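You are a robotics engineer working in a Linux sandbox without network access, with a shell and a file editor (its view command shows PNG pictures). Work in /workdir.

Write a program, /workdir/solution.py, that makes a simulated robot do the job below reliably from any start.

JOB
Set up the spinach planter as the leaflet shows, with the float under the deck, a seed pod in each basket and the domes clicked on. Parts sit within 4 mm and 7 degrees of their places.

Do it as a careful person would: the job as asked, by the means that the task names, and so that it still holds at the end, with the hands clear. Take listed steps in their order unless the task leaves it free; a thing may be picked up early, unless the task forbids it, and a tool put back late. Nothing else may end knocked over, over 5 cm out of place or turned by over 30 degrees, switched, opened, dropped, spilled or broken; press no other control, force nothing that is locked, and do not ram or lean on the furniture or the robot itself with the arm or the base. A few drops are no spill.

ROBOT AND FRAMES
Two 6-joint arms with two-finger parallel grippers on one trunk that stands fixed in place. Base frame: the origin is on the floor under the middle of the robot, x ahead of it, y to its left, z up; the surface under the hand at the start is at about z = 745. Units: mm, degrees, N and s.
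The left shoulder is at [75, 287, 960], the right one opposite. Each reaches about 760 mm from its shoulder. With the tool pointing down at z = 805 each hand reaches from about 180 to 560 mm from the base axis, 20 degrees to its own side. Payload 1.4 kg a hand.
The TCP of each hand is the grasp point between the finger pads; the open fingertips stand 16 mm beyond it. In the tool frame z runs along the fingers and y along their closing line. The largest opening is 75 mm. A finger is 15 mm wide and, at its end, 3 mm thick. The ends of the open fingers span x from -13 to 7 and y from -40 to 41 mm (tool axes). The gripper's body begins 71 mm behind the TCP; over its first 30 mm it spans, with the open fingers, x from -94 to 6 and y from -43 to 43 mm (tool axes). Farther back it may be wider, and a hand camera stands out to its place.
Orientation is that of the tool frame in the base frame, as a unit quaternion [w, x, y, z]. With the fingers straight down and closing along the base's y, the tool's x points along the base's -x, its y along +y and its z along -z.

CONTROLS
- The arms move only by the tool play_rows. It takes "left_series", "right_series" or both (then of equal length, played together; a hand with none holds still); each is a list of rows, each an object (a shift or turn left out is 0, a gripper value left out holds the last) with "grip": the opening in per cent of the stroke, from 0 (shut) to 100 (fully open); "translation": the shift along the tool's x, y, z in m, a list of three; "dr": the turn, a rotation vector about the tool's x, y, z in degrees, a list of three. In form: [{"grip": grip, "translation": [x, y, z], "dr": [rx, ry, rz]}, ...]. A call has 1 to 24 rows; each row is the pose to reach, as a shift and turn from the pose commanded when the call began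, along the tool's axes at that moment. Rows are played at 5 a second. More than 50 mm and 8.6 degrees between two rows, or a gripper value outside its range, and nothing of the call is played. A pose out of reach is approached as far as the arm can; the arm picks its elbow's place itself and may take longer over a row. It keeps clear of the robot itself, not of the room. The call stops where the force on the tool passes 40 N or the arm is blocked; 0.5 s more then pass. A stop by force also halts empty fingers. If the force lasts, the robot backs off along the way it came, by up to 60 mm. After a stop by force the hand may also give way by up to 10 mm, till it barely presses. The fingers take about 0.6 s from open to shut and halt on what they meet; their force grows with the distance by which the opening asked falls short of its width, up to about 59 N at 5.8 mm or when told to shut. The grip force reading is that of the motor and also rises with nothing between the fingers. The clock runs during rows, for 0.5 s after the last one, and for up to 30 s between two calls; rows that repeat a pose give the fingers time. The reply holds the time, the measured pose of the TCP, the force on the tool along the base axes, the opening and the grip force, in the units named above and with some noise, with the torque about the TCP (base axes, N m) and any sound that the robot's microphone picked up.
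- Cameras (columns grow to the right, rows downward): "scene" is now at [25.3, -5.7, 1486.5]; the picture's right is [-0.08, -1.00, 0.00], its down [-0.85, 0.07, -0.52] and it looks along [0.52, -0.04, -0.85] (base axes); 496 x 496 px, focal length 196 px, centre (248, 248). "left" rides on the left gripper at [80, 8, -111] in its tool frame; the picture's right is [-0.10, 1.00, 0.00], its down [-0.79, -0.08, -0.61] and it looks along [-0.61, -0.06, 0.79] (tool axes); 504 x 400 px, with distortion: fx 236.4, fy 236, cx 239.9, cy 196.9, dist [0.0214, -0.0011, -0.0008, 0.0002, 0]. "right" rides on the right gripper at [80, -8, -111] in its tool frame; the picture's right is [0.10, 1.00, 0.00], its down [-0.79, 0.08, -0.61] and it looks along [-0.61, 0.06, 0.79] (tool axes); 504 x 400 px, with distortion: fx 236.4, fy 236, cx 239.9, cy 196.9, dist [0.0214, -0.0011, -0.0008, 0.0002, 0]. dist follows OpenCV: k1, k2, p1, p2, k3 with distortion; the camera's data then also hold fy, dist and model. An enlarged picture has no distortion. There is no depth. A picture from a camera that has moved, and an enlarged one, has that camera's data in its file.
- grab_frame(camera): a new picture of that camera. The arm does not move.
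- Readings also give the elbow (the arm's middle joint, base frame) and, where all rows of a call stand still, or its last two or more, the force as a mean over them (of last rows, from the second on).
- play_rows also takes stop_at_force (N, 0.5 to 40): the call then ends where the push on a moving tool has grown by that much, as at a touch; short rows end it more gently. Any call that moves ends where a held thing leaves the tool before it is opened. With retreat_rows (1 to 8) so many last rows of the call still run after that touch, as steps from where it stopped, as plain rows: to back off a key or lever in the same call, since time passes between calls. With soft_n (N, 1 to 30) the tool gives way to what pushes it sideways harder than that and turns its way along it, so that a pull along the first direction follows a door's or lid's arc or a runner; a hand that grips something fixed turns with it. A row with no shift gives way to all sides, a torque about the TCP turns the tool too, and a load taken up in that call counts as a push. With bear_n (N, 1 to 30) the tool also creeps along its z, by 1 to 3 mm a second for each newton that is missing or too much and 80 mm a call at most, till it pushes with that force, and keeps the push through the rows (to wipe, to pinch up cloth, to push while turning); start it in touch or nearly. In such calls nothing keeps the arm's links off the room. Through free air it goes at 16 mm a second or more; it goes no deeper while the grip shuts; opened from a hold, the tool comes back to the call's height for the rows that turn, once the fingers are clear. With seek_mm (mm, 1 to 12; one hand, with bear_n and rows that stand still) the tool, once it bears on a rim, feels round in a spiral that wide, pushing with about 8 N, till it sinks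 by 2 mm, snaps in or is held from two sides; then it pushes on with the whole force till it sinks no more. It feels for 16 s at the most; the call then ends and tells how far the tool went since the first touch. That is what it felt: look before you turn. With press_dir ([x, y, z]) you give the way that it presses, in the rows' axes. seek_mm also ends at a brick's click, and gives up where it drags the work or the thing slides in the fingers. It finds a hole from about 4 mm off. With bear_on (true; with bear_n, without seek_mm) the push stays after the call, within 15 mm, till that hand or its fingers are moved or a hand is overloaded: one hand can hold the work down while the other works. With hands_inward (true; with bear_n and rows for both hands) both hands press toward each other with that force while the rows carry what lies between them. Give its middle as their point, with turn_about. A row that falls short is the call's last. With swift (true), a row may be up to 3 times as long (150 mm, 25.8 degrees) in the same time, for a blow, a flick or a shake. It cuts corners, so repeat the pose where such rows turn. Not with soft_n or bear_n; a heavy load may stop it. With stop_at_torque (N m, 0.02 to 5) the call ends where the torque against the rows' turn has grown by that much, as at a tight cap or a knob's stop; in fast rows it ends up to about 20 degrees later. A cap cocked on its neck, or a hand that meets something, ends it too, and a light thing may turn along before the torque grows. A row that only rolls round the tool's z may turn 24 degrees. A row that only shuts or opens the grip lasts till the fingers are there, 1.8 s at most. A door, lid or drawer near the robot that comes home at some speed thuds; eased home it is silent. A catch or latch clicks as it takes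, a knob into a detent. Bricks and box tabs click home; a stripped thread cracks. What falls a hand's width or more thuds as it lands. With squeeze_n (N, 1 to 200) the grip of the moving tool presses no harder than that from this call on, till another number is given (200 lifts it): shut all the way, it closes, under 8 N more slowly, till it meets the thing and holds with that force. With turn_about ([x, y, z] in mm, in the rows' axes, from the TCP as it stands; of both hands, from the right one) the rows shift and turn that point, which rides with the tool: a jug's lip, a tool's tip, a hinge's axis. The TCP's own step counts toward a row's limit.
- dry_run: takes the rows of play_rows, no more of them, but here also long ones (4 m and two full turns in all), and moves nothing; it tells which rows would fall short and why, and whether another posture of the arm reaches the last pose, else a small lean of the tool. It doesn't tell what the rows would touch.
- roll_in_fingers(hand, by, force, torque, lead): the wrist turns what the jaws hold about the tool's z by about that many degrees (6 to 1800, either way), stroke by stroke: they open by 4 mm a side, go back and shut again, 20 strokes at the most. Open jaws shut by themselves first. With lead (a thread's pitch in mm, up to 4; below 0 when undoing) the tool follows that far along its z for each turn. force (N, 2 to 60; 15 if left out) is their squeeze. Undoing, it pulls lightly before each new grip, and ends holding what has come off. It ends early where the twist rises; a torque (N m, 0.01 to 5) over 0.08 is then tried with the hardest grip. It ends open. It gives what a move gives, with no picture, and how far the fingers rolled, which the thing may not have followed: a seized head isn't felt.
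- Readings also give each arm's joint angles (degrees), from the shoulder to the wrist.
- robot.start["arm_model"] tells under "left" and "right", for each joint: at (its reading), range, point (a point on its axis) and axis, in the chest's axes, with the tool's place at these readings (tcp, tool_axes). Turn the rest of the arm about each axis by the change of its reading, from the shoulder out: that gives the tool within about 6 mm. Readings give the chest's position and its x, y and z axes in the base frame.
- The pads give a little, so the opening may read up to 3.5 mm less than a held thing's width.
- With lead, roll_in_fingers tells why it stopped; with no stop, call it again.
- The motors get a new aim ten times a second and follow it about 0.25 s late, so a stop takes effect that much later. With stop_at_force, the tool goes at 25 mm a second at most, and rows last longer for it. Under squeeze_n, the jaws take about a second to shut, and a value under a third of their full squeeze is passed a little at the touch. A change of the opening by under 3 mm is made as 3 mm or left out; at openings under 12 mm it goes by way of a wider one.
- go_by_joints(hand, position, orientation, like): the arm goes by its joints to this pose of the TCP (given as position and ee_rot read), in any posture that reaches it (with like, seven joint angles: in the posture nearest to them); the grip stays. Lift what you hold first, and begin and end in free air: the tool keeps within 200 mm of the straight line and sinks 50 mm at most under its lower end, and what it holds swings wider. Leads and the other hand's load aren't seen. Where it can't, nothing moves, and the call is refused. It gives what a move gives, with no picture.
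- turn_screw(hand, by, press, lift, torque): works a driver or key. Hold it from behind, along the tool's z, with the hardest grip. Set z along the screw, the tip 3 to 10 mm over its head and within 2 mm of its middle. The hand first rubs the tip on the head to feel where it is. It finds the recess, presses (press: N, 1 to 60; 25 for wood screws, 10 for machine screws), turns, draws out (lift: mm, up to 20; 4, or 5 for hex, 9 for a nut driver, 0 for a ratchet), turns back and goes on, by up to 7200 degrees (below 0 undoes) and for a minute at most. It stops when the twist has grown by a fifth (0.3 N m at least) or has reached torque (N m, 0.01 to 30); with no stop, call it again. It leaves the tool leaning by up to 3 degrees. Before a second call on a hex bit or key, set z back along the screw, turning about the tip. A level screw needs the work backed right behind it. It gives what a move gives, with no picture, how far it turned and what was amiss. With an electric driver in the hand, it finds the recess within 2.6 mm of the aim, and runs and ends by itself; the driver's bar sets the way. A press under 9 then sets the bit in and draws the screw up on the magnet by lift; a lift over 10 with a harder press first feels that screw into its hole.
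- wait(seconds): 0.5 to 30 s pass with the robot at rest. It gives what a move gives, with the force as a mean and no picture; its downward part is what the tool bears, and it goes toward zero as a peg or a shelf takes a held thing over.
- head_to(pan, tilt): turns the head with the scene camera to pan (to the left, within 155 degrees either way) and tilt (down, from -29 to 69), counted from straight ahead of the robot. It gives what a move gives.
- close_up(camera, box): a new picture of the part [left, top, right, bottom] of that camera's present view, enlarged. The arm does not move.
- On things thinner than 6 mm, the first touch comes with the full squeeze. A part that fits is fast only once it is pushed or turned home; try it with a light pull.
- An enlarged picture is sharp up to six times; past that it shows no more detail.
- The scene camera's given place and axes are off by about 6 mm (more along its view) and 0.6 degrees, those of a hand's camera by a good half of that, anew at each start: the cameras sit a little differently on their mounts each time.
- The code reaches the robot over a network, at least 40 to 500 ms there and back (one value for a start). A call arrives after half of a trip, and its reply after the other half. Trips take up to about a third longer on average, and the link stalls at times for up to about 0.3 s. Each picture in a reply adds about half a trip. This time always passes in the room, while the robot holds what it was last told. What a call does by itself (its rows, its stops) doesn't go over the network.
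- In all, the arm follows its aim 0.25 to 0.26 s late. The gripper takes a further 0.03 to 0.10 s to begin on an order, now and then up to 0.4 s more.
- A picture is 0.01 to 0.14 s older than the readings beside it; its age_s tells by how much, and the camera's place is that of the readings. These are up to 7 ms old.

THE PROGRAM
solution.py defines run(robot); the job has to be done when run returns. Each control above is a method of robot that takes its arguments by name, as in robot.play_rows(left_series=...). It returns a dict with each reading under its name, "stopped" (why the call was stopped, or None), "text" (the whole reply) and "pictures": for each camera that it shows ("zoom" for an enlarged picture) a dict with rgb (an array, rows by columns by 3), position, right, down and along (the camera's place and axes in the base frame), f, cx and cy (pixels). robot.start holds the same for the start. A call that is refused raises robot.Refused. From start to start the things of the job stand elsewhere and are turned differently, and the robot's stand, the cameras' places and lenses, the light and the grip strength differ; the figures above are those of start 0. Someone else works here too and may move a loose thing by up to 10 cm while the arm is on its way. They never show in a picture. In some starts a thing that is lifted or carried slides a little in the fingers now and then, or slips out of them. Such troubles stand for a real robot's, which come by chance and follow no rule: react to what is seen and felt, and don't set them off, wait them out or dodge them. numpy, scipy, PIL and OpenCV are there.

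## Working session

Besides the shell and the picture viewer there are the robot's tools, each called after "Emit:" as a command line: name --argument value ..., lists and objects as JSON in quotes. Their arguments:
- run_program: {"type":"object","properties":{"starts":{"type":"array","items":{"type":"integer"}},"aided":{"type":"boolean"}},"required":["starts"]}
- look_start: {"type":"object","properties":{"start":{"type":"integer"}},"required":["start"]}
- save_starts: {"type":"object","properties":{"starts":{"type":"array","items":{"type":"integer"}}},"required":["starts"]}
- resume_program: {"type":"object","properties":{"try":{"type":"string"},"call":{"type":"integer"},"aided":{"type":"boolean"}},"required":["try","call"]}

Start 0 reads:
clock: 0.0
left_position: [260.9, 76.8, 1000.6]
left_ee_rot: [-0.002, 0.003, 1.0, -0.004]
left_force: [-0.4, 0.4, -0.5]
left_wrist_torque: [0.01, 0.03, -0.02]
left_gripper_width: 75.0
left_gripper_force: 0.1
left_joint angles: [42.1, 13.1, 0.0, 85.4, 81.4, 89.5, 41.8]
left_elbow: [119.1, 246.9, 1217.2]
right_position: [294.8, -153.5, 1000.0]
right_ee_rot: [-0.001, -0.003, 1.0, 0.004]
right_force: [-0.1, -0.5, 0.3]
right_wrist_torque: [0.01, -0.03, 0.01]
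right_gripper_width: 75.0
right_gripper_force: 0.1
right_joint angles: [27.5, 9.4, 0.0, 89.9, 80.6, 89.6, 27.2]
right_elbow: [116.1, -271.0, 1220.1]
chest position: [0.0, 0.1, 960.0]
chest axes: [[1.0, 0.0004, 0.0], [-0.0004, 1.0, 0.0], [0.0, 0.0, 1.0]]
head pan, tilt: [-4.6, 58.4]
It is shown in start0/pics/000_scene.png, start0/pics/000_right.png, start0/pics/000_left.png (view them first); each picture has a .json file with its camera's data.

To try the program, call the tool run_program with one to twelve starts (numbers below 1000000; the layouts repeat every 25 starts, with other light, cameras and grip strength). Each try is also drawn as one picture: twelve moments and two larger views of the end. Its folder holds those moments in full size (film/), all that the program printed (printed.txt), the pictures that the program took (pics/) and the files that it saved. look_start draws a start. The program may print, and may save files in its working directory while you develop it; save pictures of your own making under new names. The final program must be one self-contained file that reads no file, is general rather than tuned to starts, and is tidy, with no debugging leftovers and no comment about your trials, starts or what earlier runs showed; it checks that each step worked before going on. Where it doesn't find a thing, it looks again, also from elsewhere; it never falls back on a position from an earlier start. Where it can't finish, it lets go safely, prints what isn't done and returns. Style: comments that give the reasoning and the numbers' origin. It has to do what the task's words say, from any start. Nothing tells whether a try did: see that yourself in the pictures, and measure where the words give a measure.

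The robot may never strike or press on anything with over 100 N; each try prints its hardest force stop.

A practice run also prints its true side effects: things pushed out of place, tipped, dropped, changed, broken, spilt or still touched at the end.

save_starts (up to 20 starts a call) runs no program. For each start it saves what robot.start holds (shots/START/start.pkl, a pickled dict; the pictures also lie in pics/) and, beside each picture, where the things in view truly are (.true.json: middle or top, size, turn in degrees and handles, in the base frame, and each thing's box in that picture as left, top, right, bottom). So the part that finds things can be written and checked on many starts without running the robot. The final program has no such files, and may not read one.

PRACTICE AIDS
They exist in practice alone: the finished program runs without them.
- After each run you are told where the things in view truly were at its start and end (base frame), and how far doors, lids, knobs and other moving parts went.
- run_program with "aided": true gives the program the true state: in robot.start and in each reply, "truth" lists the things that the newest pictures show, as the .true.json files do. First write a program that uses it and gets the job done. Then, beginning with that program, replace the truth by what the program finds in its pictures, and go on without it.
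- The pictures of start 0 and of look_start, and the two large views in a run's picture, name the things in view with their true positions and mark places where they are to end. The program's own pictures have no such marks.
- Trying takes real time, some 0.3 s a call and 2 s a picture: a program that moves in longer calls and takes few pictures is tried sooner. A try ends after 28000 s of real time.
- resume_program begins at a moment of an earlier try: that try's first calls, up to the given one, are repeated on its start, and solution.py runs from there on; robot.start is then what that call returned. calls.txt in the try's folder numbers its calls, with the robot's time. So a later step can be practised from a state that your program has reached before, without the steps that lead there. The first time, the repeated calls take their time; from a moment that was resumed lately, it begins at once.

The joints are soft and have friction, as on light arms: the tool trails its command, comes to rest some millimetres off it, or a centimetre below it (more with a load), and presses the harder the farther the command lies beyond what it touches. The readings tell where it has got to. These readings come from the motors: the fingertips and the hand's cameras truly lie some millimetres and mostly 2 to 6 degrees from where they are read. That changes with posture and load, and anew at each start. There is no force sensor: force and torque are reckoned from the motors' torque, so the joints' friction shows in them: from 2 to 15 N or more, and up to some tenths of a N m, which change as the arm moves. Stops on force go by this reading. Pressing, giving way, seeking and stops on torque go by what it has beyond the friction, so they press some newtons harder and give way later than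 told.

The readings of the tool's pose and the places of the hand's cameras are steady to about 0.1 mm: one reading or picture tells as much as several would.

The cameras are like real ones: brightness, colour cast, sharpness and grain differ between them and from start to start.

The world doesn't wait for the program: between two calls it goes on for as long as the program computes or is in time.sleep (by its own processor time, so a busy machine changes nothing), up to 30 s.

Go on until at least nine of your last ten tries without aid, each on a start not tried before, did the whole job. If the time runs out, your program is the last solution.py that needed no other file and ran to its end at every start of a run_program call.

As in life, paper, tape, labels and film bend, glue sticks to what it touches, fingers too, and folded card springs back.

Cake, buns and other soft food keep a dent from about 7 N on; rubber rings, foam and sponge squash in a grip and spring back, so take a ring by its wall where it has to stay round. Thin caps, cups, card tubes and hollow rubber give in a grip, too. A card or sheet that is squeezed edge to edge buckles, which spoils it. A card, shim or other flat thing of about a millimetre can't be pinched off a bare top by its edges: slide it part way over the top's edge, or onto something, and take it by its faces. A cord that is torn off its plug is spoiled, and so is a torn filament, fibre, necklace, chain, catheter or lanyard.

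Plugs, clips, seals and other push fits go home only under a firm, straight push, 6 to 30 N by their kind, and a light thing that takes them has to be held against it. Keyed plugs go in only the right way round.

```bash
cd /workdir; ls -laR . | head -50; cat start0/pics/*.json; nproc; free -g; python3 -V
```

```text
.:
total 16
drwxr-xr-x  4 agent agent 4096 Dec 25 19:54 .
drwxr-xr-x 22 root  root  4096 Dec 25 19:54 ..
drwxr-xr-x  2 agent agent 4096 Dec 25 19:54 pics
drwxr-xr-x  3 agent agent 4096 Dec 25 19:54 start0

./pics:
total 8
drwxr-xr-x 2 agent agent 4096 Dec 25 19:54 .
drwxr-xr-x 4 agent agent 4096 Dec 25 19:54 ..

./start0:
total 12
drwxr-xr-x 3 agent agent 4096 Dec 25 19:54 .
drwxr-xr-x 4 agent agent 4096 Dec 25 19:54 ..
drwxr-xr-x 2 agent agent 4096 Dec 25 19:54 pics

./start0/pics:
total 972
drwxr-xr-x 2 agent agent   4096 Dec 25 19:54 .
drwxr-xr-x 3 agent agent   4096 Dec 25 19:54 ..
-rw-r--r-- 1 agent agent    276 Jan  1  1970 000_left.json
-rw-r--r-- 1 agent agent 295610 Jan  1  1970 000_left.png
-rw-r--r-- 1 agent agent    276 Jan  1  1970 000_right.json
-rw-r--r-- 1 agent agent 317258 Jan  1  1970 000_right.png
-rw-r--r-- 1 agent agent    195 Jan  1  1970 000_scene.json
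-rw-r--r-- 1 agent agent 355240 Jan  1  1970 000_scene.png
{"position": [181.4, 86.2, 1111.8], "right": [0.1027, 0.9947, -0.0077], "down": [0.7883, -0.0766, 0.6105], "along": [0.6067, -0.0688, -0.7919], "f": 236.4, "cx": 239.9, "cy": 196.9, "fy": 236.0, "dist": [0.0214, -0.0011, -0.0008, 0.0002, 0], "model": "radial", "age_s": 0.026}{"position": [215.3, -163.8, 1110.6], "right": [-0.1035, 0.9946, 0.0083], "down": [0.7868, 0.0768, 0.6125], "along": [0.6086, 0.0699, -0.7904], "f": 236.4, "cx": 239.9, "cy": 196.9, "fy": 236.0, "dist": [0.0214, -0.0011, -0.0008, 0.0002, 0], "model": "radial", "age_s": 0.043}{"position": [25.3, -5.7, 1486.5], "right": [-0.0796, -0.9968, 0.0], "down": [-0.8491, 0.0678, -0.5239], "along": [0.5222, -0.0417, -0.8518], "f": 196.4, "cx": 248.0, "cy": 248.0, "age_s": 0.042}2
               total        used        free      shared  buff/cache   available
Mem:               3           0           3           0           0           3
Swap:              0           0           0
Python 3.13.15
```

View /workdir/start0/pics/000_scene.png

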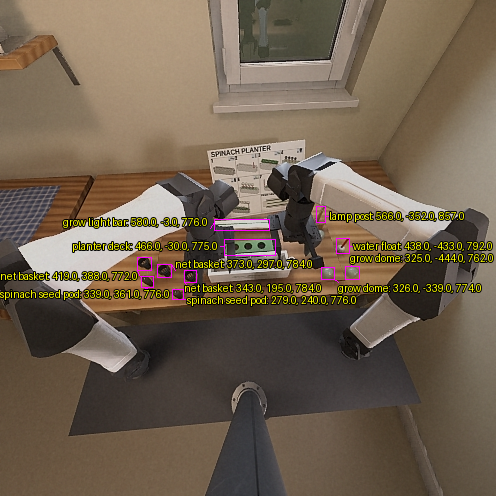

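View /workdir/start0/pics/000_right.png

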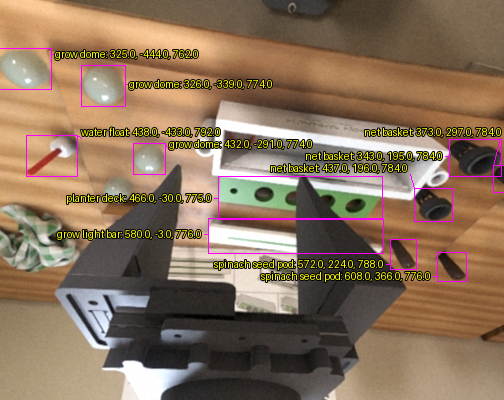

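View /workdir/start0/pics/000_left.png

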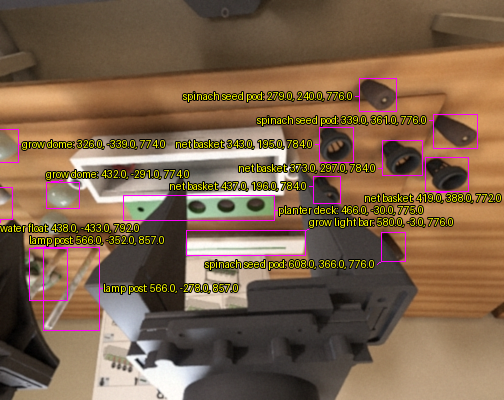

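Emit:
save_starts --starts '[0,1,2,3,4,5,6,7,8,9,10,11,12]'

```text
shots/0: start.pkl, pics/000_scene.true.json, pics/000_right.true.json, pics/000_left.true.json
shots/1: start.pkl, pics/000_scene.true.json, pics/000_right.true.json, pics/000_left.true.json
shots/2: start.pkl, pics/000_scene.true.json, pics/000_right.true.json, pics/000_left.true.json
shots/3: start.pkl, pics/000_scene.true.json, pics/000_right.true.json, pics/000_left.true.json
shots/4: start.pkl, pics/000_scene.true.json, pics/000_right.true.json, pics/000_left.true.json
shots/5: start.pkl, pics/000_scene.true.json, pics/000_right.true.json, pics/000_left.true.json
shots/6: start.pkl, pics/000_scene.true.json, pics/000_right.true.json, pics/000_left.true.json
shots/7: start.pkl, pics/000_scene.true.json, pics/000_right.true.json, pics/000_left.true.json
shots/8: start.pkl, pics/000_scene.true.json, pics/000_right.true.json, pics/000_left.true.json
shots/9: start.pkl, pics/000_scene.true.json, pics/000_right.true.json, pics/000_left.true.json
shots/10: start.pkl, pics/000_scene.true.json, pics/000_right.true.json, pics/000_left.true.json
shots/11: start.pkl, pics/000_scene.true.json, pics/000_right.true.json, pics/000_left.true.json
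shots/12: start.pkl, pics/000_scene.true.json, pics/000_right.true.json, pics/000_left.true.json
```

Emit:
look_start --start 1

```text
clock: 0.0
left_position: [302.3, 255.4, 999.3]
left_ee_rot: [0.002, 0.0, 1.0, 0.003]
left_force: [-1.0, 0.8, -0.6]
left_wrist_torque: [0.04, -0.02, -0.01]
left_gripper_width: 75.0
left_gripper_force: 0.0
left_joint angles: [9.1, 3.8, 0.0, 96.2, 79.8, 90.4, 9.0]
left_elbow: [97.1, 294.0, 1223.1]
right_position: [295.2, -414.3, 1019.2]
right_ee_rot: [0.0, 0.002, 1.0, -0.007]
right_force: [-0.5, -1.0, -0.7]
right_wrist_torque: [0.02, -0.02, -0.01]
right_gripper_width: 75.0
right_gripper_force: 0.0
right_joint angles: [-21.9, 6.7, 0.0, 88.5, 84.4, 90.7, -21.7]
right_elbow: [106.9, -318.9, 1222.1]
chest position: [0.2, 0.1, 959.8]
chest axes: [[1.0, 0.0, 0.0], [0.0, 1.0, 0.0], [0.0, 0.0, 1.0]]
head pan, tilt: [3.9, 63.0]
pictures: runs/002_start1/pics/000_scene.png, runs/002_start1/pics/000_right.png, runs/002_start1/pics/000_left.png
```

```bash
cd /workdir; cat shots/0/pics/000_scene.true.json; echo; ls shots/0/pics; python3 -c "
import pickle
d=pickle.load(open('shots/0/start.pkl','rb'))
for k,v in d.items():
    if k=='pictures':
        for c,p in v.items(): print(c,{a:(b if a!='rgb' else b.shape) for a,b in p.items()})
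    else: print(k,repr(v))
"
```

```text
{"time_s": 0.0, "things": [{"name": "water float", "centre": [438.0, -433.0, 792.0], "size": [30.0, 30.0, 94.0], "yaw": 54.0, "tilt": 0, "foot_top_z": [745.0, 839.0], "box": [336, 238, 349, 253]}, {"name": "planter deck", "centre": [466.0, -30.0, 775.0], "size": [282.0, 57.0, 16.0], "yaw": -90.0, "tilt": 0, "foot_top_z": [767.0, 783.0], "box": [224, 239, 275, 255]}, {"name": "net basket", "centre": [419.0, 388.0, 772.0], "size": [44.0, 44.0, 55.0], "yaw": 54.0, "tilt": 0, "foot_top_z": [745.0, 800.0], "box": [137, 257, 151, 270]}, {"name": "spinach seed pod", "centre": [572.0, 224.0, 788.0], "size": [26.0, 26.0, 62.0], "yaw": -98.0, "tilt": 0, "foot_top_z": [757.0, 819.0]}, {"name": "net basket", "centre": [373.0, 297.0, 784.0], "size": [44.0, 44.0, 55.0], "yaw": 168.0, "tilt": 0, "foot_top_z": [757.0, 812.0], "box": [157, 264, 171, 277]}, {"name": "spinach seed pod", "centre": [608.0, 366.0, 776.0], "size": [26.0, 26.0, 62.0], "yaw": -117.0, "tilt": 0, "foot_top_z": [745.0, 808.0]}, {"name": "net basket", "centre": [343.0, 195.0, 784.0], "size": [44.0, 44.0, 55.0], "yaw": -90.0, "tilt": 0, "foot_top_z": [757.0, 812.0], "box": [184, 270, 196, 282]}, {"name": "spinach seed pod", "centre": [339.0, 361.0, 776.0], "size": [26.0, 26.0, 62.0], "yaw": -12.0, "tilt": 0, "foot_top_z": [745.0, 808.0], "box": [141, 276, 153, 287]}, {"name": "net basket", "centre": [437.0, 196.0, 784.0], "size": [44.0, 44.0, 55.0], "yaw": 77.0, "tilt": 0, "foot_top_z": [757.0, 812.0]}, {"name": "spinach seed pod", "centre": [279.0, 240.0, 776.0], "size": [26.0, 26.0, 62.0], "yaw": -165.0, "tilt": 0, "foot_top_z": [745.0, 808.0], "box": [172, 289, 183, 299]}, {"name": "lamp post", "centre": [566.0, -278.0, 857.0], "size": [14.0, 14.0, 200.0], "yaw": -90.0, "tilt":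 0, "foot_top_z": [757.0, 957.0]}, {"name": "lamp post", "centre": [566.0, -352.0, 857.0], "size": [14.0, 14.0, 200.0], "yaw": -90.0, "tilt": 0, "foot_top_z": [757.0, 957.0], "box": [316, 206, 325, 222]}, {"name": "grow light bar", "centre": [580.0, -3.0, 776.0], "size": [360.0, 48.0, 38.0], "yaw": 89.0, "tilt": 0, "foot_top_z": [757.0, 795.0], "box": [214, 219, 269, 230]}, {"name": "grow dome", "centre": [432.0, -291.0, 774.0], "size": [45.0, 45.0, 34.0], "yaw": 20.0, "tilt": 0, "foot_top_z": [757.0, 791.0]}, {"name": "grow dome", "centre": [325.0, -444.0, 762.0], "size": [45.0, 45.0, 34.0], "yaw": 106.0, "tilt": 0, "foot_top_z": [745.0, 779.0], "box": [345, 266, 359, 279]}, {"name": "grow dome", "centre": [326.0, -339.0, 774.0], "size": [45.0, 45.0, 34.0], "yaw": 171.0, "tilt": 0, "foot_top_z": [757.0, 791.0], "box": [321, 267, 334, 279]}]}
000_left.json
000_left.png
000_left.true.json
000_right.json
000_right.png
000_right.true.json
000_scene.json
000_scene.png
000_scene.true.json
stopped None
text 'clock: 0.0\nleft_position: [260.9, 76.8, 1000.6]\nleft_ee_rot: [-0.002, 0.003, 1.0, -0.004]\nleft_force: [-0.4, 0.4, -0.5]\nleft_wrist_torque: [0.01, 0.03, -0.02]\nleft_gripper_width: 75.0\nleft_gripper_force: 0.1\nleft_joint angles: [42.1, 13.1, 0.0, 85.4, 81.4, 89.5, 41.8]\nleft_elbow: [119.1, 246.9, 1217.2]\nright_position: [294.8, -153.5, 1000.0]\nright_ee_rot: [-0.001, -0.003, 1.0, 0.004]\nright_force: [-0.1, -0.5, 0.3]\nright_wrist_torque: [0.01, -0.03, 0.01]\nright_gripper_width: 75.0\nright_gripper_force: 0.1\nright_joint angles: [27.5, 9.4, 0.0, 89.9, 80.6, 89.6, 27.2]\nright_elbow: [116.1, -271.0, 1220.1]\nchest position: [0.0, 0.1, 960.0]\nchest axes: [[1.0, 0.0004, 0.0], [-0.0004, 1.0, 0.0], [0.0, 0.0, 1.0]]\nhead pan, tilt: [-4.6, 58.4]'
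clock 0.0
left_position [260.9, 76.8, 1000.6]
left_ee_rot [-0.002, 0.003, 1.0, -0.004]
left_force [-0.4, 0.4, -0.5]
left_wrist_torque [0.01, 0.03, -0.02]
left_gripper_width 75.0
left_gripper_force 0.1
left_joint angles [42.1, 13.1, 0.0, 85.4, 81.4, 89.5, 41.8]
left_elbow [119.1, 246.9, 1217.2]
right_position [294.8, -153.5, 1000.0]
right_ee_rot [-0.001, -0.003, 1.0, 0.004]
right_force [-0.1, -0.5, 0.3]
right_wrist_torque [0.01, -0.03, 0.01]
right_gripper_width 75.0
right_gripper_force 0.1
right_joint angles [27.5, 9.4, 0.0, 89.9, 80.6, 89.6, 27.2]
right_elbow [116.1, -271.0, 1220.1]
chest position [0.0, 0.1, 960.0]
chest axes [[1.0, 0.0004, 0.0], [-0.0004, 1.0, 0.0], [0.0, 0.0, 1.0]]
head pan, tilt [-4.6, 58.4]
scene {'position': array([  25.3,   -5.7, 1486.5]), 'right': array([-0.0796, -0.9968,  0.    ]), 'down': array([-0.8491,  0.0678, -0.5239]), 'along': array([ 0.5222, -0.0417, -0.8518]), 'f': 196.4, 'cx': 248.0, 'cy': 248.0, 'age_s': 0.042, 'rgb': (496, 496, 3)}
right {'position': array([ 215.3, -163.8, 1110.6]), 'right': array([-0.1035,  0.9946,  0.0083]), 'down': array([0.7868, 0.0768, 0.6125]), 'along': array([ 0.6086,  0.0699, -0.7904]), 'f': 236.4, 'cx': 239.9, 'cy': 196.9, 'fy': 236.0, 'dist': array([ 0.0214, -0.0011, -0.0008,  0.0002,  0.    ]), 'model': 'radial', 'age_s': 0.043, 'rgb': (400, 504, 3)}
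left {'position': array([ 181.4,   86.2, 1111.8]), 'right': array([ 0.1027,  0.9947, -0.0077]), 'down': array([ 0.7883, -0.0766,  0.6105]), 'along': array([ 0.6067, -0.0688, -0.7919]), 'f': 236.4, 'cx': 239.9, 'cy': 196.9, 'fy': 236.0, 'dist': array([ 0.0214, -0.0011, -0.0008,  0.0002,  0.    ]), 'model': 'radial', 'age_s': 0.026, 'rgb': (400, 504, 3)}
arm_model {'left': {'at': [42.14, 13.08, 0.0, 85.36, 81.41, 89.53, 41.83], 'range': [[-148.0, 173.0], [-88.0, 118.0], [0.0, 0.0], [2.0, 175.0], [-88.0, 88.0], [2.0, 178.0], [-118.0, 118.0]], 'point': [[60.0, 300.0, -40.9], [74.8, 286.6, 0.0], [74.8, 286.6, 0.0], [119.1, 246.5, 257.2], [305.3, 78.0, 280.6], [334.8, 51.4, 206.7], [305.4, 77.6, 171.3]], 'axis': [[0.0, 0.0, -1.0], [0.6709, 0.7415, 0.0], [0.0, 0.0, 0.0], [0.6709, 0.7415, 0.0], [0.6709, 0.7415, 0.0], [0.7415, -0.6709, 0.0027], [0.0034, 0.0079, 1.0]], 'slides': [False, False, False, False, False, False, False], 'tcp': [260.9, 76.8, 40.4], 'tool_axes': [[-1.0, 0.0054, 0.0034], [0.0054, 1.0, -0.0079], [-0.0034, -0.0079, -1.0]]}, 'right': {'at': [27.52, 9.37, 0.0, 89.92, 80.55, 89.57, 27.19], 'range': [[-148.0, 173.0], [-88.0, 118.0], [0.0, 0.0], [2.0, 175.0], [-88.0, 88.0], [2.0, 178.0], [-118.0, 118.0]], 'point': [[60.0, -300.0, -40.9], [77.7, -290.7, 0.0], [77.7, -290.7, 0.0], [115.8, -270.9, 260.5], [338.8, -154.7, 280.2], [374.1, -136.3, 206.3], [339.0, -154.3, 170.9]], 'axis': [[0.0, 0.0, 1.0], [-0.4621, 0.8868, 0.0], [0.0, 0.0, 0.0], [-0.4621, 0.8868, 0.0], [-0.4621, 0.8868, 0.0], [-0.8868, -0.4621, -0.0028], [-0.0009, 0.008, -1.0]], 'slides': [False, False, False, False, False, False, False], 'tcp': [294.9, -153.5, 39.9], 'tool_axes': [[-1.0, -0.0058, 0.0009], [-0.0058, 1.0, 0.008], [-0.0009, 0.008, -1.0]]}}
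```

View /workdir/runs/002_start1/pics/000_scene.png

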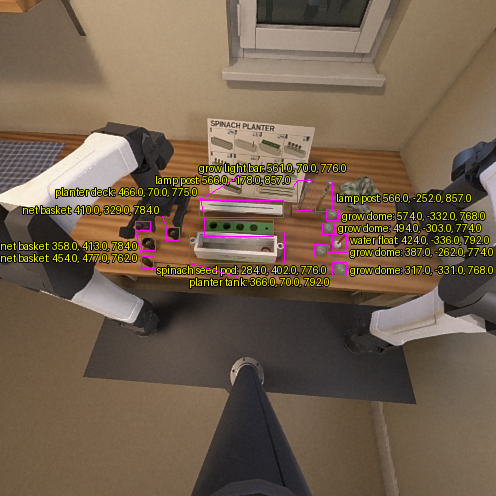

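```bash
cd /workdir; cat > solution.py <<'E'
import numpy as np
from PIL import Image
def run(robot):
    for i,b in enumerate([[200,110,320,230],[200,115,262,165],[255,115,317,165],[200,155,262,205],[255,155,317,205],[180,190,300,280],[120,200,200,280],[285,170,385,280],[185,220,245,270],[235,220,295,270]]):
        r=robot.close_up(camera='scene',box=b)
        p=r['pictures']['zoom']
        print({k:(v if k!='rgb' else v.shape) for k,v in p.items()})
    print(r['text'])
    print(robot.start.get('truth'))
E
python3 - <<'E'
import json,glob
for s in range(13):
    T={}
    for c in ['scene','left','right']:
        for t in json.load(open(f'/workdir/shots/{s}/pics/000_{c}.true.json'))['things']:
            T[(t['name'],tuple(t['centre']))]=t
    print('START',s)
    for k in sorted(T):
        t=T[k]; print('  ',{a:b for a,b in t.items() if a!='box'})
    if s>3: break
E
```

```text
START 0
   {'name': 'grow dome', 'centre': [325.0, -444.0, 762.0], 'size': [45.0, 45.0, 34.0], 'yaw': 106.0, 'tilt': 0, 'foot_top_z': [745.0, 779.0]}
   {'name': 'grow dome', 'centre': [326.0, -339.0, 774.0], 'size': [45.0, 45.0, 34.0], 'yaw': 171.0, 'tilt': 0, 'foot_top_z': [757.0, 791.0]}
   {'name': 'grow dome', 'centre': [432.0, -291.0, 774.0], 'size': [45.0, 45.0, 34.0], 'yaw': 20.0, 'tilt': 0, 'foot_top_z': [757.0, 791.0]}
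   {'name': 'grow light bar', 'centre': [580.0, -3.0, 776.0], 'size': [360.0, 48.0, 38.0], 'yaw': 89.0, 'tilt': 0, 'foot_top_z': [757.0, 795.0]}
   {'name': 'lamp post', 'centre': [566.0, -352.0, 857.0], 'size': [14.0, 14.0, 200.0], 'yaw': -90.0, 'tilt': 0, 'foot_top_z': [757.0, 957.0]}
   {'name': 'lamp post', 'centre': [566.0, -278.0, 857.0], 'size': [14.0, 14.0, 200.0], 'yaw': -90.0, 'tilt': 0, 'foot_top_z': [757.0, 957.0]}
   {'name': 'net basket', 'centre': [343.0, 195.0, 784.0], 'size': [44.0, 44.0, 55.0], 'yaw': -90.0, 'tilt': 0, 'foot_top_z': [757.0, 812.0]}
   {'name': 'net basket', 'centre': [373.0, 297.0, 784.0], 'size': [44.0, 44.0, 55.0], 'yaw': 168.0, 'tilt': 0, 'foot_top_z': [757.0, 812.0]}
   {'name': 'net basket', 'centre': [419.0, 388.0, 772.0], 'size': [44.0, 44.0, 55.0], 'yaw': 54.0, 'tilt': 0, 'foot_top_z': [745.0, 800.0]}
   {'name': 'net basket', 'centre': [437.0, 196.0, 784.0], 'size': [44.0, 44.0, 55.0], 'yaw': 77.0, 'tilt': 0, 'foot_top_z': [757.0, 812.0]}
   {'name': 'planter deck', 'centre': [466.0, -30.0, 775.0], 'size': [282.0, 57.0, 16.0], 'yaw': -90.0, 'tilt': 0, 'foot_top_z': [767.0, 783.0]}
   {'name': 'spinach seed pod', 'centre': [279.0, 240.0, 776.0], 'size': [26.0, 26.0, 62.0], 'yaw': -165.0, 'tilt': 0, 'foot_top_z': [745.0, 808.0]}
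   {'name': 'spinach seed pod', 'centre': [339.0, 361.0, 776.0], 'size': [26.0, 26.0, 62.0], 'yaw': -12.0, 'tilt': 0, 'foot_top_z': [745.0, 808.0]}
   {'name': 'spinach seed pod', 'centre': [572.0, 224.0, 788.0], 'size': [26.0, 26.0, 62.0], 'yaw': -98.0, 'tilt': 0, 'foot_top_z': [757.0, 819.0]}
   {'name': 'spinach seed pod', 'centre': [608.0, 366.0, 776.0], 'size': [26.0, 26.0, 62.0], 'yaw': -117.0, 'tilt': 0, 'foot_top_z': [745.0, 808.0]}
   {'name': 'water float', 'centre': [438.0, -433.0, 792.0], 'size': [30.0, 30.0, 94.0], 'yaw': 54.0, 'tilt': 0, 'foot_top_z': [745.0, 839.0]}
START 1
   {'name': 'grow dome', 'centre': [317.0, -331.0, 768.0], 'size': [45.0, 45.0, 34.0], 'yaw': 14.0, 'tilt': 18, 'foot_top_z': [743.0, 793.0]}
   {'name': 'grow dome', 'centre': [387.0, -262.0, 774.0], 'size': [45.0, 45.0, 34.0], 'yaw': 177.0, 'tilt': 0, 'foot_top_z': [757.0, 791.0]}
   {'name': 'grow dome', 'centre': [494.0, -303.0, 774.0], 'size': [45.0, 45.0, 34.0], 'yaw': -137.0, 'tilt': 0, 'foot_top_z': [757.0, 791.0]}
   {'name': 'grow dome', 'centre': [574.0, -332.0, 768.0], 'size': [45.0, 45.0, 34.0], 'yaw': 127.0, 'tilt': 17, 'foot_top_z': [742.0, 793.0]}
   {'name': 'grow light bar', 'centre': [561.0, 70.0, 776.0], 'size': [360.0, 48.0, 38.0], 'yaw': -90.0, 'tilt': 0, 'foot_top_z': [757.0, 795.0]}
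   {'name': 'lamp post', 'centre': [566.0, -252.0, 857.0], 'size': [14.0, 14.0, 200.0], 'yaw': -90.0, 'tilt': 0, 'foot_top_z': [757.0, 957.0]}
   {'name': 'lamp post', 'centre': [566.0, -178.0, 857.0], 'size': [14.0, 14.0, 200.0], 'yaw': -90.0, 'tilt': 0, 'foot_top_z': [757.0, 957.0]}
   {'name': 'net basket', 'centre': [358.0, 413.0, 784.0], 'size': [44.0, 44.0, 55.0], 'yaw': -20.0, 'tilt': 0, 'foot_top_z': [757.0, 812.0]}
   {'name': 'net basket', 'centre': [410.0, 329.0, 784.0], 'size': [44.0, 44.0, 55.0], 'yaw': -102.0, 'tilt': 0, 'foot_top_z': [757.0, 812.0]}
   {'name': 'net basket', 'centre': [454.0, 477.0, 762.0], 'size': [44.0, 44.0, 55.0], 'yaw': -42.0, 'tilt': 76, 'foot_top_z': [730.0, 795.0]}
   {'name': 'net basket', 'centre': [529.0, 491.0, 763.0], 'size': [44.0, 44.0, 55.0], 'yaw': -179.0, 'tilt': 75, 'foot_top_z': [728.0, 798.0]}
   {'name': 'planter deck', 'centre': [466.0, 70.0, 775.0], 'size': [282.0, 57.0, 16.0], 'yaw': -90.0, 'tilt': 0, 'foot_top_z': [767.0, 783.0]}
   {'name': 'planter tank', 'centre': [366.0, 70.0, 792.0], 'size': [354.0, 84.0, 70.0], 'yaw': -90.0, 'tilt': 0, 'foot_top_z': [757.0, 827.0]}
   {'name': 'spinach seed pod', 'centre': [284.0, 402.0, 776.0], 'size': [26.0, 26.0, 62.0], 'yaw': -180.0, 'tilt': 0, 'foot_top_z': [745.0, 808.0]}
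   {'name': 'spinach seed pod', 'centre': [537.0, 317.0, 788.0], 'size': [26.0, 26.0, 62.0], 'yaw': -172.0, 'tilt': 0, 'foot_top_z': [757.0, 819.0]}
   {'name': 'water float', 'centre': [424.0, -336.0, 792.0], 'size': [30.0, 30.0, 94.0], 'yaw': 156.0, 'tilt': 0, 'foot_top_z': [745.0, 839.0]}
START 2
   {'name': 'grow dome', 'centre': [279.0, -581.0, 762.0], 'size': [45.0, 45.0, 34.0], 'yaw': 14.0, 'tilt': 180, 'foot_top_z': [745.0, 779.0]}
   {'name': 'grow dome', 'centre': [291.0, -375.0, 774.0], 'size': [45.0, 45.0, 34.0], 'yaw': -90.0, 'tilt': 0, 'foot_top_z': [757.0, 791.0]}
   {'name': 'grow dome', 'centre': [391.0, -465.0, 774.0], 'size': [45.0, 45.0, 34.0], 'yaw': 25.0, 'tilt': 0, 'foot_top_z': [757.0, 791.0]}
   {'name': 'grow light bar', 'centre': [505.0, -74.0, 776.0], 'size': [360.0, 48.0, 38.0], 'yaw': -90.0, 'tilt': 0, 'foot_top_z': [757.0, 795.0]}
   {'name': 'lamp post', 'centre': [516.0, -452.0, 857.0], 'size': [14.0, 14.0, 200.0], 'yaw': -90.0, 'tilt': 0, 'foot_top_z': [757.0, 957.0]}
   {'name': 'lamp post', 'centre': [516.0, -378.0, 857.0], 'size': [14.0, 14.0, 200.0], 'yaw': -90.0, 'tilt': 0, 'foot_top_z': [757.0, 957.0]}
   {'name': 'net basket', 'centre': [227.0, 196.0, 772.0], 'size': [44.0, 44.0, 55.0], 'yaw': -169.0, 'tilt': 0, 'foot_top_z': [745.0, 800.0]}
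   {'name': 'net basket', 'centre': [247.0, 93.0, 784.0], 'size': [44.0, 44.0, 55.0], 'yaw': -89.0, 'tilt': 0, 'foot_top_z': [757.0, 812.0]}
   {'name': 'net basket', 'centre': [294.0, 227.0, 784.0], 'size': [44.0, 44.0, 55.0], 'yaw': -113.0, 'tilt': 0, 'foot_top_z': [757.0, 812.0]}
   {'name': 'net basket', 'centre': [307.0, 139.0, 784.0], 'size': [44.0, 44.0, 55.0], 'yaw': 174.0, 'tilt': 0, 'foot_top_z': [757.0, 812.0]}
   {'name': 'planter deck', 'centre': [416.0, -130.0, 775.0], 'size': [282.0, 57.0, 16.0], 'yaw': -90.0, 'tilt': 0, 'foot_top_z': [767.0, 783.0]}
   {'name': 'spinach seed pod', 'centre': [282.0, 287.0, 776.0], 'size': [26.0, 26.0, 62.0], 'yaw': 10.0, 'tilt': 0, 'foot_top_z': [745.0, 808.0]}
   {'name': 'spinach seed pod', 'centre': [430.0, 139.0, 788.0], 'size': [26.0, 26.0, 62.0], 'yaw': 127.0, 'tilt': 0, 'foot_top_z': [757.0, 819.0]}
   {'name': 'spinach seed pod', 'centre': [489.0, 232.0, 788.0], 'size': [26.0, 26.0, 62.0], 'yaw': 51.0, 'tilt': 0, 'foot_top_z': [757.0, 819.0]}
   {'name': 'spinach seed pod', 'centre': [602.0, 148.0, 757.0], 'size': [26.0, 26.0, 62.0], 'yaw': -116.0, 'tilt': 84, 'foot_top_z': [738.0, 775.0]}
   {'name': 'water float', 'centre': [457.0, -468.0, 804.0], 'size': [30.0, 30.0, 94.0], 'yaw': -14.0, 'tilt': 0, 'foot_top_z': [757.0, 851.0]}
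START 3
   {'name': 'grow dome', 'centre': [427.0, -260.0, 774.0], 'size': [45.0, 45.0, 34.0], 'yaw': -36.0, 'tilt': 0, 'foot_top_z': [757.0, 791.0]}
   {'name': 'grow dome', 'centre': [471.0, -175.0, 774.0], 'size': [45.0, 45.0, 34.0], 'yaw': -90.0, 'tilt': 0, 'foot_top_z': [757.0, 791.0]}
   {'name': 'grow dome', 'centre': [543.0, -203.0, 774.0], 'size': [45.0, 45.0, 34.0], 'yaw': 116.0, 'tilt': 0, 'foot_top_z': [757.0, 791.0]}
   {'name': 'grow dome', 'centre': [579.0, -381.0, 762.0], 'size': [45.0, 45.0, 34.0], 'yaw': 13.0, 'tilt': 180, 'foot_top_z': [745.0, 779.0]}
   {'name': 'grow light bar', 'centre': [611.0, 70.0, 776.0], 'size': [360.0, 48.0, 38.0], 'yaw': -90.0, 'tilt': 0, 'foot_top_z': [757.0, 795.0]}
   {'name': 'lamp post', 'centre': [616.0, -252.0, 857.0], 'size': [14.0, 14.0, 200.0], 'yaw': -90.0, 'tilt': 0, 'foot_top_z': [757.0, 957.0]}
   {'name': 'lamp post', 'centre': [616.0, -178.0, 857.0], 'size': [14.0, 14.0, 200.0], 'yaw': -90.0, 'tilt': 0, 'foot_top_z': [757.0, 957.0]}
   {'name': 'net basket', 'centre': [374.0, 468.0, 772.0], 'size': [44.0, 44.0, 55.0], 'yaw': -124.0, 'tilt': 0, 'foot_top_z': [745.0, 800.0]}
   {'name': 'net basket', 'centre': [432.0, 389.0, 784.0], 'size': [44.0, 44.0, 55.0], 'yaw': 165.0, 'tilt': 0, 'foot_top_z': [757.0, 812.0]}
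   {'name': 'net basket', 'centre': [558.0, 479.0, 772.0], 'size': [44.0, 44.0, 55.0], 'yaw': -66.0, 'tilt': 0, 'foot_top_z': [745.0, 800.0]}
   {'name': 'net basket', 'centre': [645.0, 301.0, 784.0], 'size': [44.0, 44.0, 55.0], 'yaw': -177.0, 'tilt': 0, 'foot_top_z': [757.0, 812.0]}
   {'name': 'planter deck', 'centre': [516.0, 70.0, 775.0], 'size': [282.0, 57.0, 16.0], 'yaw': -90.0, 'tilt': 0, 'foot_top_z': [767.0, 783.0]}
   {'name': 'spinach seed pod', 'centre': [331.0, 359.0, 776.0], 'size': [26.0, 26.0, 62.0], 'yaw': -87.0, 'tilt': 0, 'foot_top_z': [745.0, 808.0]}
   {'name': 'spinach seed pod', 'centre': [374.0, 367.0, 788.0], 'size': [26.0, 26.0, 62.0], 'yaw': 67.0, 'tilt': 0, 'foot_top_z': [757.0, 819.0]}
   {'name': 'spinach seed pod', 'centre': [544.0, 362.0, 788.0], 'size': [26.0, 26.0, 62.0], 'yaw': -52.0, 'tilt': 0, 'foot_top_z': [757.0, 819.0]}
   {'name': 'water float', 'centre': [413.0, -335.0, 792.0], 'size': [30.0, 30.0, 94.0], 'yaw': 29.0, 'tilt': 0, 'foot_top_z': [745.0, 839.0]}
START 4
   {'name': 'grow dome', 'centre': [247.0, -502.0, 770.0], 'size': [45.0, 45.0, 34.0], 'yaw': 140.0, 'tilt': 25, 'foot_top_z': [743.0, 797.0]}
   {'name': 'grow dome', 'centre': [393.0, -384.0, 774.0], 'size': [45.0, 45.0, 34.0], 'yaw': -89.0, 'tilt': 0, 'foot_top_z': [757.0, 791.0]}
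   {'name': 'grow dome', 'centre': [416.0, -532.0, 768.0], 'size': [45.0, 45.0, 34.0], 'yaw': 157.0, 'tilt': 18, 'foot_top_z': [743.0, 793.0]}
   {'name': 'grow light bar', 'centre': [511.0, -130.0, 776.0], 'size': [360.0, 48.0, 38.0], 'yaw': -90.0, 'tilt': 0, 'foot_top_z': [757.0, 795.0]}
   {'name': 'lamp post', 'centre': [516.0, -452.0, 857.0], 'size': [14.0, 14.0, 200.0], 'yaw': -90.0, 'tilt': 0, 'foot_top_z': [757.0, 957.0]}
   {'name': 'lamp post', 'centre': [516.0, -378.0, 857.0], 'size': [14.0, 14.0, 200.0], 'yaw': -90.0, 'tilt': 0, 'foot_top_z': [757.0, 957.0]}
   {'name': 'net basket', 'centre': [323.0, 220.0, 784.0], 'size': [44.0, 44.0, 55.0], 'yaw': 120.0, 'tilt': 0, 'foot_top_z': [757.0, 812.0]}
   {'name': 'net basket', 'centre': [375.0, 123.0, 784.0], 'size': [44.0, 44.0, 55.0], 'yaw': 139.0, 'tilt': 0, 'foot_top_z': [757.0, 812.0]}
   {'name': 'net basket', 'centre': [401.0, 279.0, 763.0], 'size': [44.0, 44.0, 55.0], 'yaw': 6.0, 'tilt': 75, 'foot_top_z': [731.0, 795.0]}
   {'name': 'net basket', 'centre': [539.0, 124.0, 784.0], 'size': [44.0, 44.0, 55.0], 'yaw': 97.0, 'tilt': 0, 'foot_top_z': [757.0, 812.0]}
   {'name': 'planter deck', 'centre': [416.0, -130.0, 775.0], 'size': [282.0, 57.0, 16.0], 'yaw': -90.0, 'tilt': 0, 'foot_top_z': [767.0, 783.0]}
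   {'name': 'spinach seed pod', 'centre': [231.0, 230.0, 776.0], 'size': [26.0, 26.0, 62.0], 'yaw': 19.0, 'tilt': 0, 'foot_top_z': [745.0, 808.0]}
   {'name': 'spinach seed pod', 'centre': [259.0, 161.0, 788.0], 'size': [26.0, 26.0, 62.0], 'yaw': -18.0, 'tilt': 0, 'foot_top_z': [757.0, 819.0]}
   {'name': 'spinach seed pod', 'centre': [450.0, 108.0, 788.0], 'size': [26.0, 26.0, 62.0], 'yaw': 24.0, 'tilt': 0, 'foot_top_z': [757.0, 819.0]}
   {'name': 'spinach seed pod', 'centre': [549.0, 277.0, 776.0], 'size': [26.0, 26.0, 62.0], 'yaw': 8.0, 'tilt': 0, 'foot_top_z': [745.0, 808.0]}
   {'name': 'water float', 'centre': [259.0, -390.0, 804.0], 'size': [30.0, 30.0, 94.0], 'yaw': -28.0, 'tilt': 0, 'foot_top_z': [757.0, 851.0]}
```

Emit:
run_program --starts '[1]' --aided true

```text
start 1: the program ran to its end; ended at 6 s after 10 calls; force stops 0; side effects: none; picture: runs/003_start1/film.png
truly, at the start (base frame, mm): water float middle [424.0, -336.0, 792.0], turned 156.0 degrees; planter deck middle [466.0, 70.0, 775.0], turned -90.0 degrees; net basket middle [529.0, 491.0, 763.0], turned -179.0 degrees; spinach seed pod middle [284.0, 402.0, 776.0], turned -180.0 degrees; net basket middle [358.0, 413.0, 784.0], turned -20.0 degrees; net basket middle [410.0, 329.0, 784.0], turned -102.0 degrees; spinach seed pod middle [537.0, 317.0, 788.0], turned -172.0 degrees; net basket middle [454.0, 477.0, 762.0], turned -42.0 degrees; lamp post middle [566.0, -178.0, 857.0], turned -90.0 degrees; lamp post middle [566.0, -252.0, 857.0], turned -90.0 degrees; grow light bar middle [561.0, 70.0, 776.0], turned -90.0 degrees; grow dome middle [574.0, -332.0, 768.0], turned 127.0 degrees; grow dome middle [317.0, -331.0, 768.0], turned 14.0 degrees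; grow dome middle [387.0, -262.0, 774.0], turned 177.0 degrees; grow dome middle [494.0, -303.0, 774.0], turned -137.0 degrees; planter tank middle [366.0, 70.0, 792.0], turned -90.0 degrees
truly, at the end (base frame, mm): water float middle [424.0, -336.0, 792.0], turned 156.0 degrees; planter deck middle [466.0, 70.0, 775.0], turned -90.0 degrees; net basket middle [529.0, 491.0, 763.0], turned -179.0 degrees; spinach seed pod middle [284.0, 402.0, 776.0], turned -180.0 degrees; net basket middle [358.0, 413.0, 784.0], turned -20.0 degrees; net basket middle [410.0, 329.0, 784.0], turned -102.0 degrees; spinach seed pod middle [537.0, 317.0, 788.0], turned -172.0 degrees; net basket middle [454.0, 477.0, 762.0], turned -42.0 degrees; lamp post middle [566.0, -178.0, 857.0], turned -90.0 degrees; lamp post middle [566.0, -252.0, 857.0], turned -90.0 degrees; grow light bar middle [561.0, 70.0, 776.0], turned -90.0 degrees; grow dome middle [574.0, -332.0, 768.0], turned 127.0 degrees; grow dome middle [317.0, -331.0, 768.0], turned 14.0 degrees; grow dome middle [387.0, -262.0, 774.0], turned 177.0 degrees; grow dome middle [494.0, -303.0, 774.0], turned -137.0 degrees; planter tank middle [366.0, 70.0, 792.0], turned -90.0 degrees
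77,  0.    ]), 'down': array([-0.8889, -0.0606, -0.4541]), 'along': array([ 0.4531,  0.0309, -0.8909]), 'f': 1669.1, 'cx': 107.5, 'cy': 272.8, 'age_s': 0.015, 'rgb': (496, 496, 3)}
8.27 times; it has an f, cx and cy of its own
[{'name': 'water float', 'centre': [424.0, -336.0, 792.0], 'size': [30.0, 30.0, 94.0], 'yaw': 156.0, 'tilt': 0, 'foot_top_z': [745.0, 839.0]}, {'name': 'planter deck', 'centre': [466.0, 70.0, 775.0], 'size': [282.0, 57.0, 16.0], 'yaw': -90.0, 'tilt': 0, 'foot_top_z': [767.0, 783.0]}, {'name': 'net basket', 'centre': [529.0, 491.0, 763.0], 'size': [44.0, 44.0, 55.0], 'yaw': -179.0, 'tilt': 75, 'foot_top_z': [728.0, 798.0]}, {'name': 'spinach seed pod', 'centre': [284.0, 402.0, 776.0], 'size': [26.0, 26.0, 62.0], 'yaw': -180.0, 'tilt': 0, 'foot_top_z': [745.0, 808.0]}, {'name': 'net basket', 'centre': [358.0, 413.0, 784.0], 'size': [44.0, 44.0, 55.0], 'yaw': -20.0, 'tilt': 0, 'foot_top_z': [757.0, 812.0]}, {'name': 'net basket', 'centre': [410.0, 329.0, 784.0], 'size': [44.0, 44.0, 55.0], 'yaw': -102.0, 'tilt': 0, 'foot_top_z': [757.0, 812.0]}, {'name': 'spinach seed pod', 'centre': [537.0, 317.0, 788.0], 'size': [26.0, 26.0, 62.0], 'yaw': -172.0, 'tilt': 0, 'foot_top_z': [757.0, 819.0]}, {'name': 'net basket', 'centre': [454.0, 477.0, 762.0], 'size': [44.0, 44.0, 55.0], 'yaw': -42.0, 'tilt': 76, 'foot_top_z': [730.0, 795.0]}, {'name': 'lamp post', 'centre': [566.0, -178.0, 857.0], 'size': [14.0, 14.0, 200.0], 'yaw': -90.0, 'tilt': 0, 'foot_top_z': [757.0, 957.0]}, {'name': 'lamp post', 'centre': [566.0, -252.0, 857.0], 'size': [14.0, 14.0, 200.0], 'yaw': -90.0, 'tilt': 0, 'foot_top_z': [757.0, 957.0]}, {'name': 'grow light bar', 'centre': [561.0, 70.0, 776.0], 'size': [360.0, 48.0, 38.0], 'yaw': -90.0, 'tilt': 0, 'foot_top_z': [757.0, 795.0]}, {'name':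 'grow dome', 'centre': [574.0, -332.0, 768.0], 'size': [45.0, 45.0, 34.0], 'yaw': 127.0, 'tilt': 17, 'foot_top_z': [742.0, 793.0]}, {'name': 'grow dome', 'centre': [317.0, -331.0, 768.0], 'size': [45.0, 45.0, 34.0], 'yaw': 14.0, 'tilt': 18, 'foot_top_z': [743.0, 793.0]}, {'name': 'grow dome', 'centre': [387.0, -262.0, 774.0], 'size': [45.0, 45.0, 34.0], 'yaw': 177.0, 'tilt': 0, 'foot_top_z': [757.0, 791.0]}, {'name': 'grow dome', 'centre': [494.0, -303.0, 774.0], 'size': [45.0, 45.0, 34.0], 'yaw': -137.0, 'tilt': 0, 'foot_top_z': [757.0, 791.0]}, {'name': 'planter tank', 'centre': [366.0, 70.0, 792.0], 'size': [354.0, 84.0, 70.0], 'yaw': -90.0, 'tilt': 0, 'foot_top_z': [757.0, 827.0]}]
```

```bash
cd /workdir; ls -R runs/003_start1; cat runs/003_start1/calls.txt; cd runs/003_start1/pics; python3 -c "
from PIL import Image
import glob
f=sorted(glob.glob('*zoom*.png'))
print(f)
def mont(fs,n,out):
    ims=[Image.open(x).resize((744,744),Image.LANCZOS) for x in fs]
    W=Image.new('RGB',(744*n,744*((len(ims)+n-1)//n)))
    for i,m in enumerate(ims): W.paste(m,(744*(i%n),744*(i//n)))
    W.save(out)
mont(f[1:5],2,'/workdir/pics/a.png')
mont(f[5:9],2,'/workdir/pics/b.png')
mont(f[0:1]+f[9:10],2,'/workdir/pics/c.png')
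"
```

```text
runs/003_start1:
calls.txt
film
film.png
pics
printed.txt
solution.py

runs/003_start1/film:
00_0s.png
01_0s.png
02_0s.png
03_5s.png
04_5s.png
05_5s.png
06_5s.png
07_5s.png
08_5s.png
09_6s.png
10_6s.png
11_6s.png

runs/003_start1/pics:
000_left.json
000_left.png
000_right.json
000_right.png
000_scene.json
000_scene.png
001_zoom.json
001_zoom.png
002_zoom.json
002_zoom.png
003_zoom.json
003_zoom.png
004_zoom.json
004_zoom.png
005_zoom.json
005_zoom.png
006_zoom.json
006_zoom.png
007_zoom.json
007_zoom.png
008_zoom.json
008_zoom.png
009_zoom.json
009_zoom.png
011_zoom.json
011_zoom.png
1 0.2 s close_up
2 0.8 s close_up
3 1.5 s close_up
4 2.1 s close_up
5 2.7 s close_up
6 3.3 s close_up
7 3.9 s close_up
8 4.5 s close_up
9 5.1 s close_up
10 5.8 s close_up
['001_zoom.png', '002_zoom.png', '003_zoom.png', '004_zoom.png', '005_zoom.png', '006_zoom.png', '007_zoom.png', '008_zoom.png', '009_zoom.png', '011_zoom.png']
```

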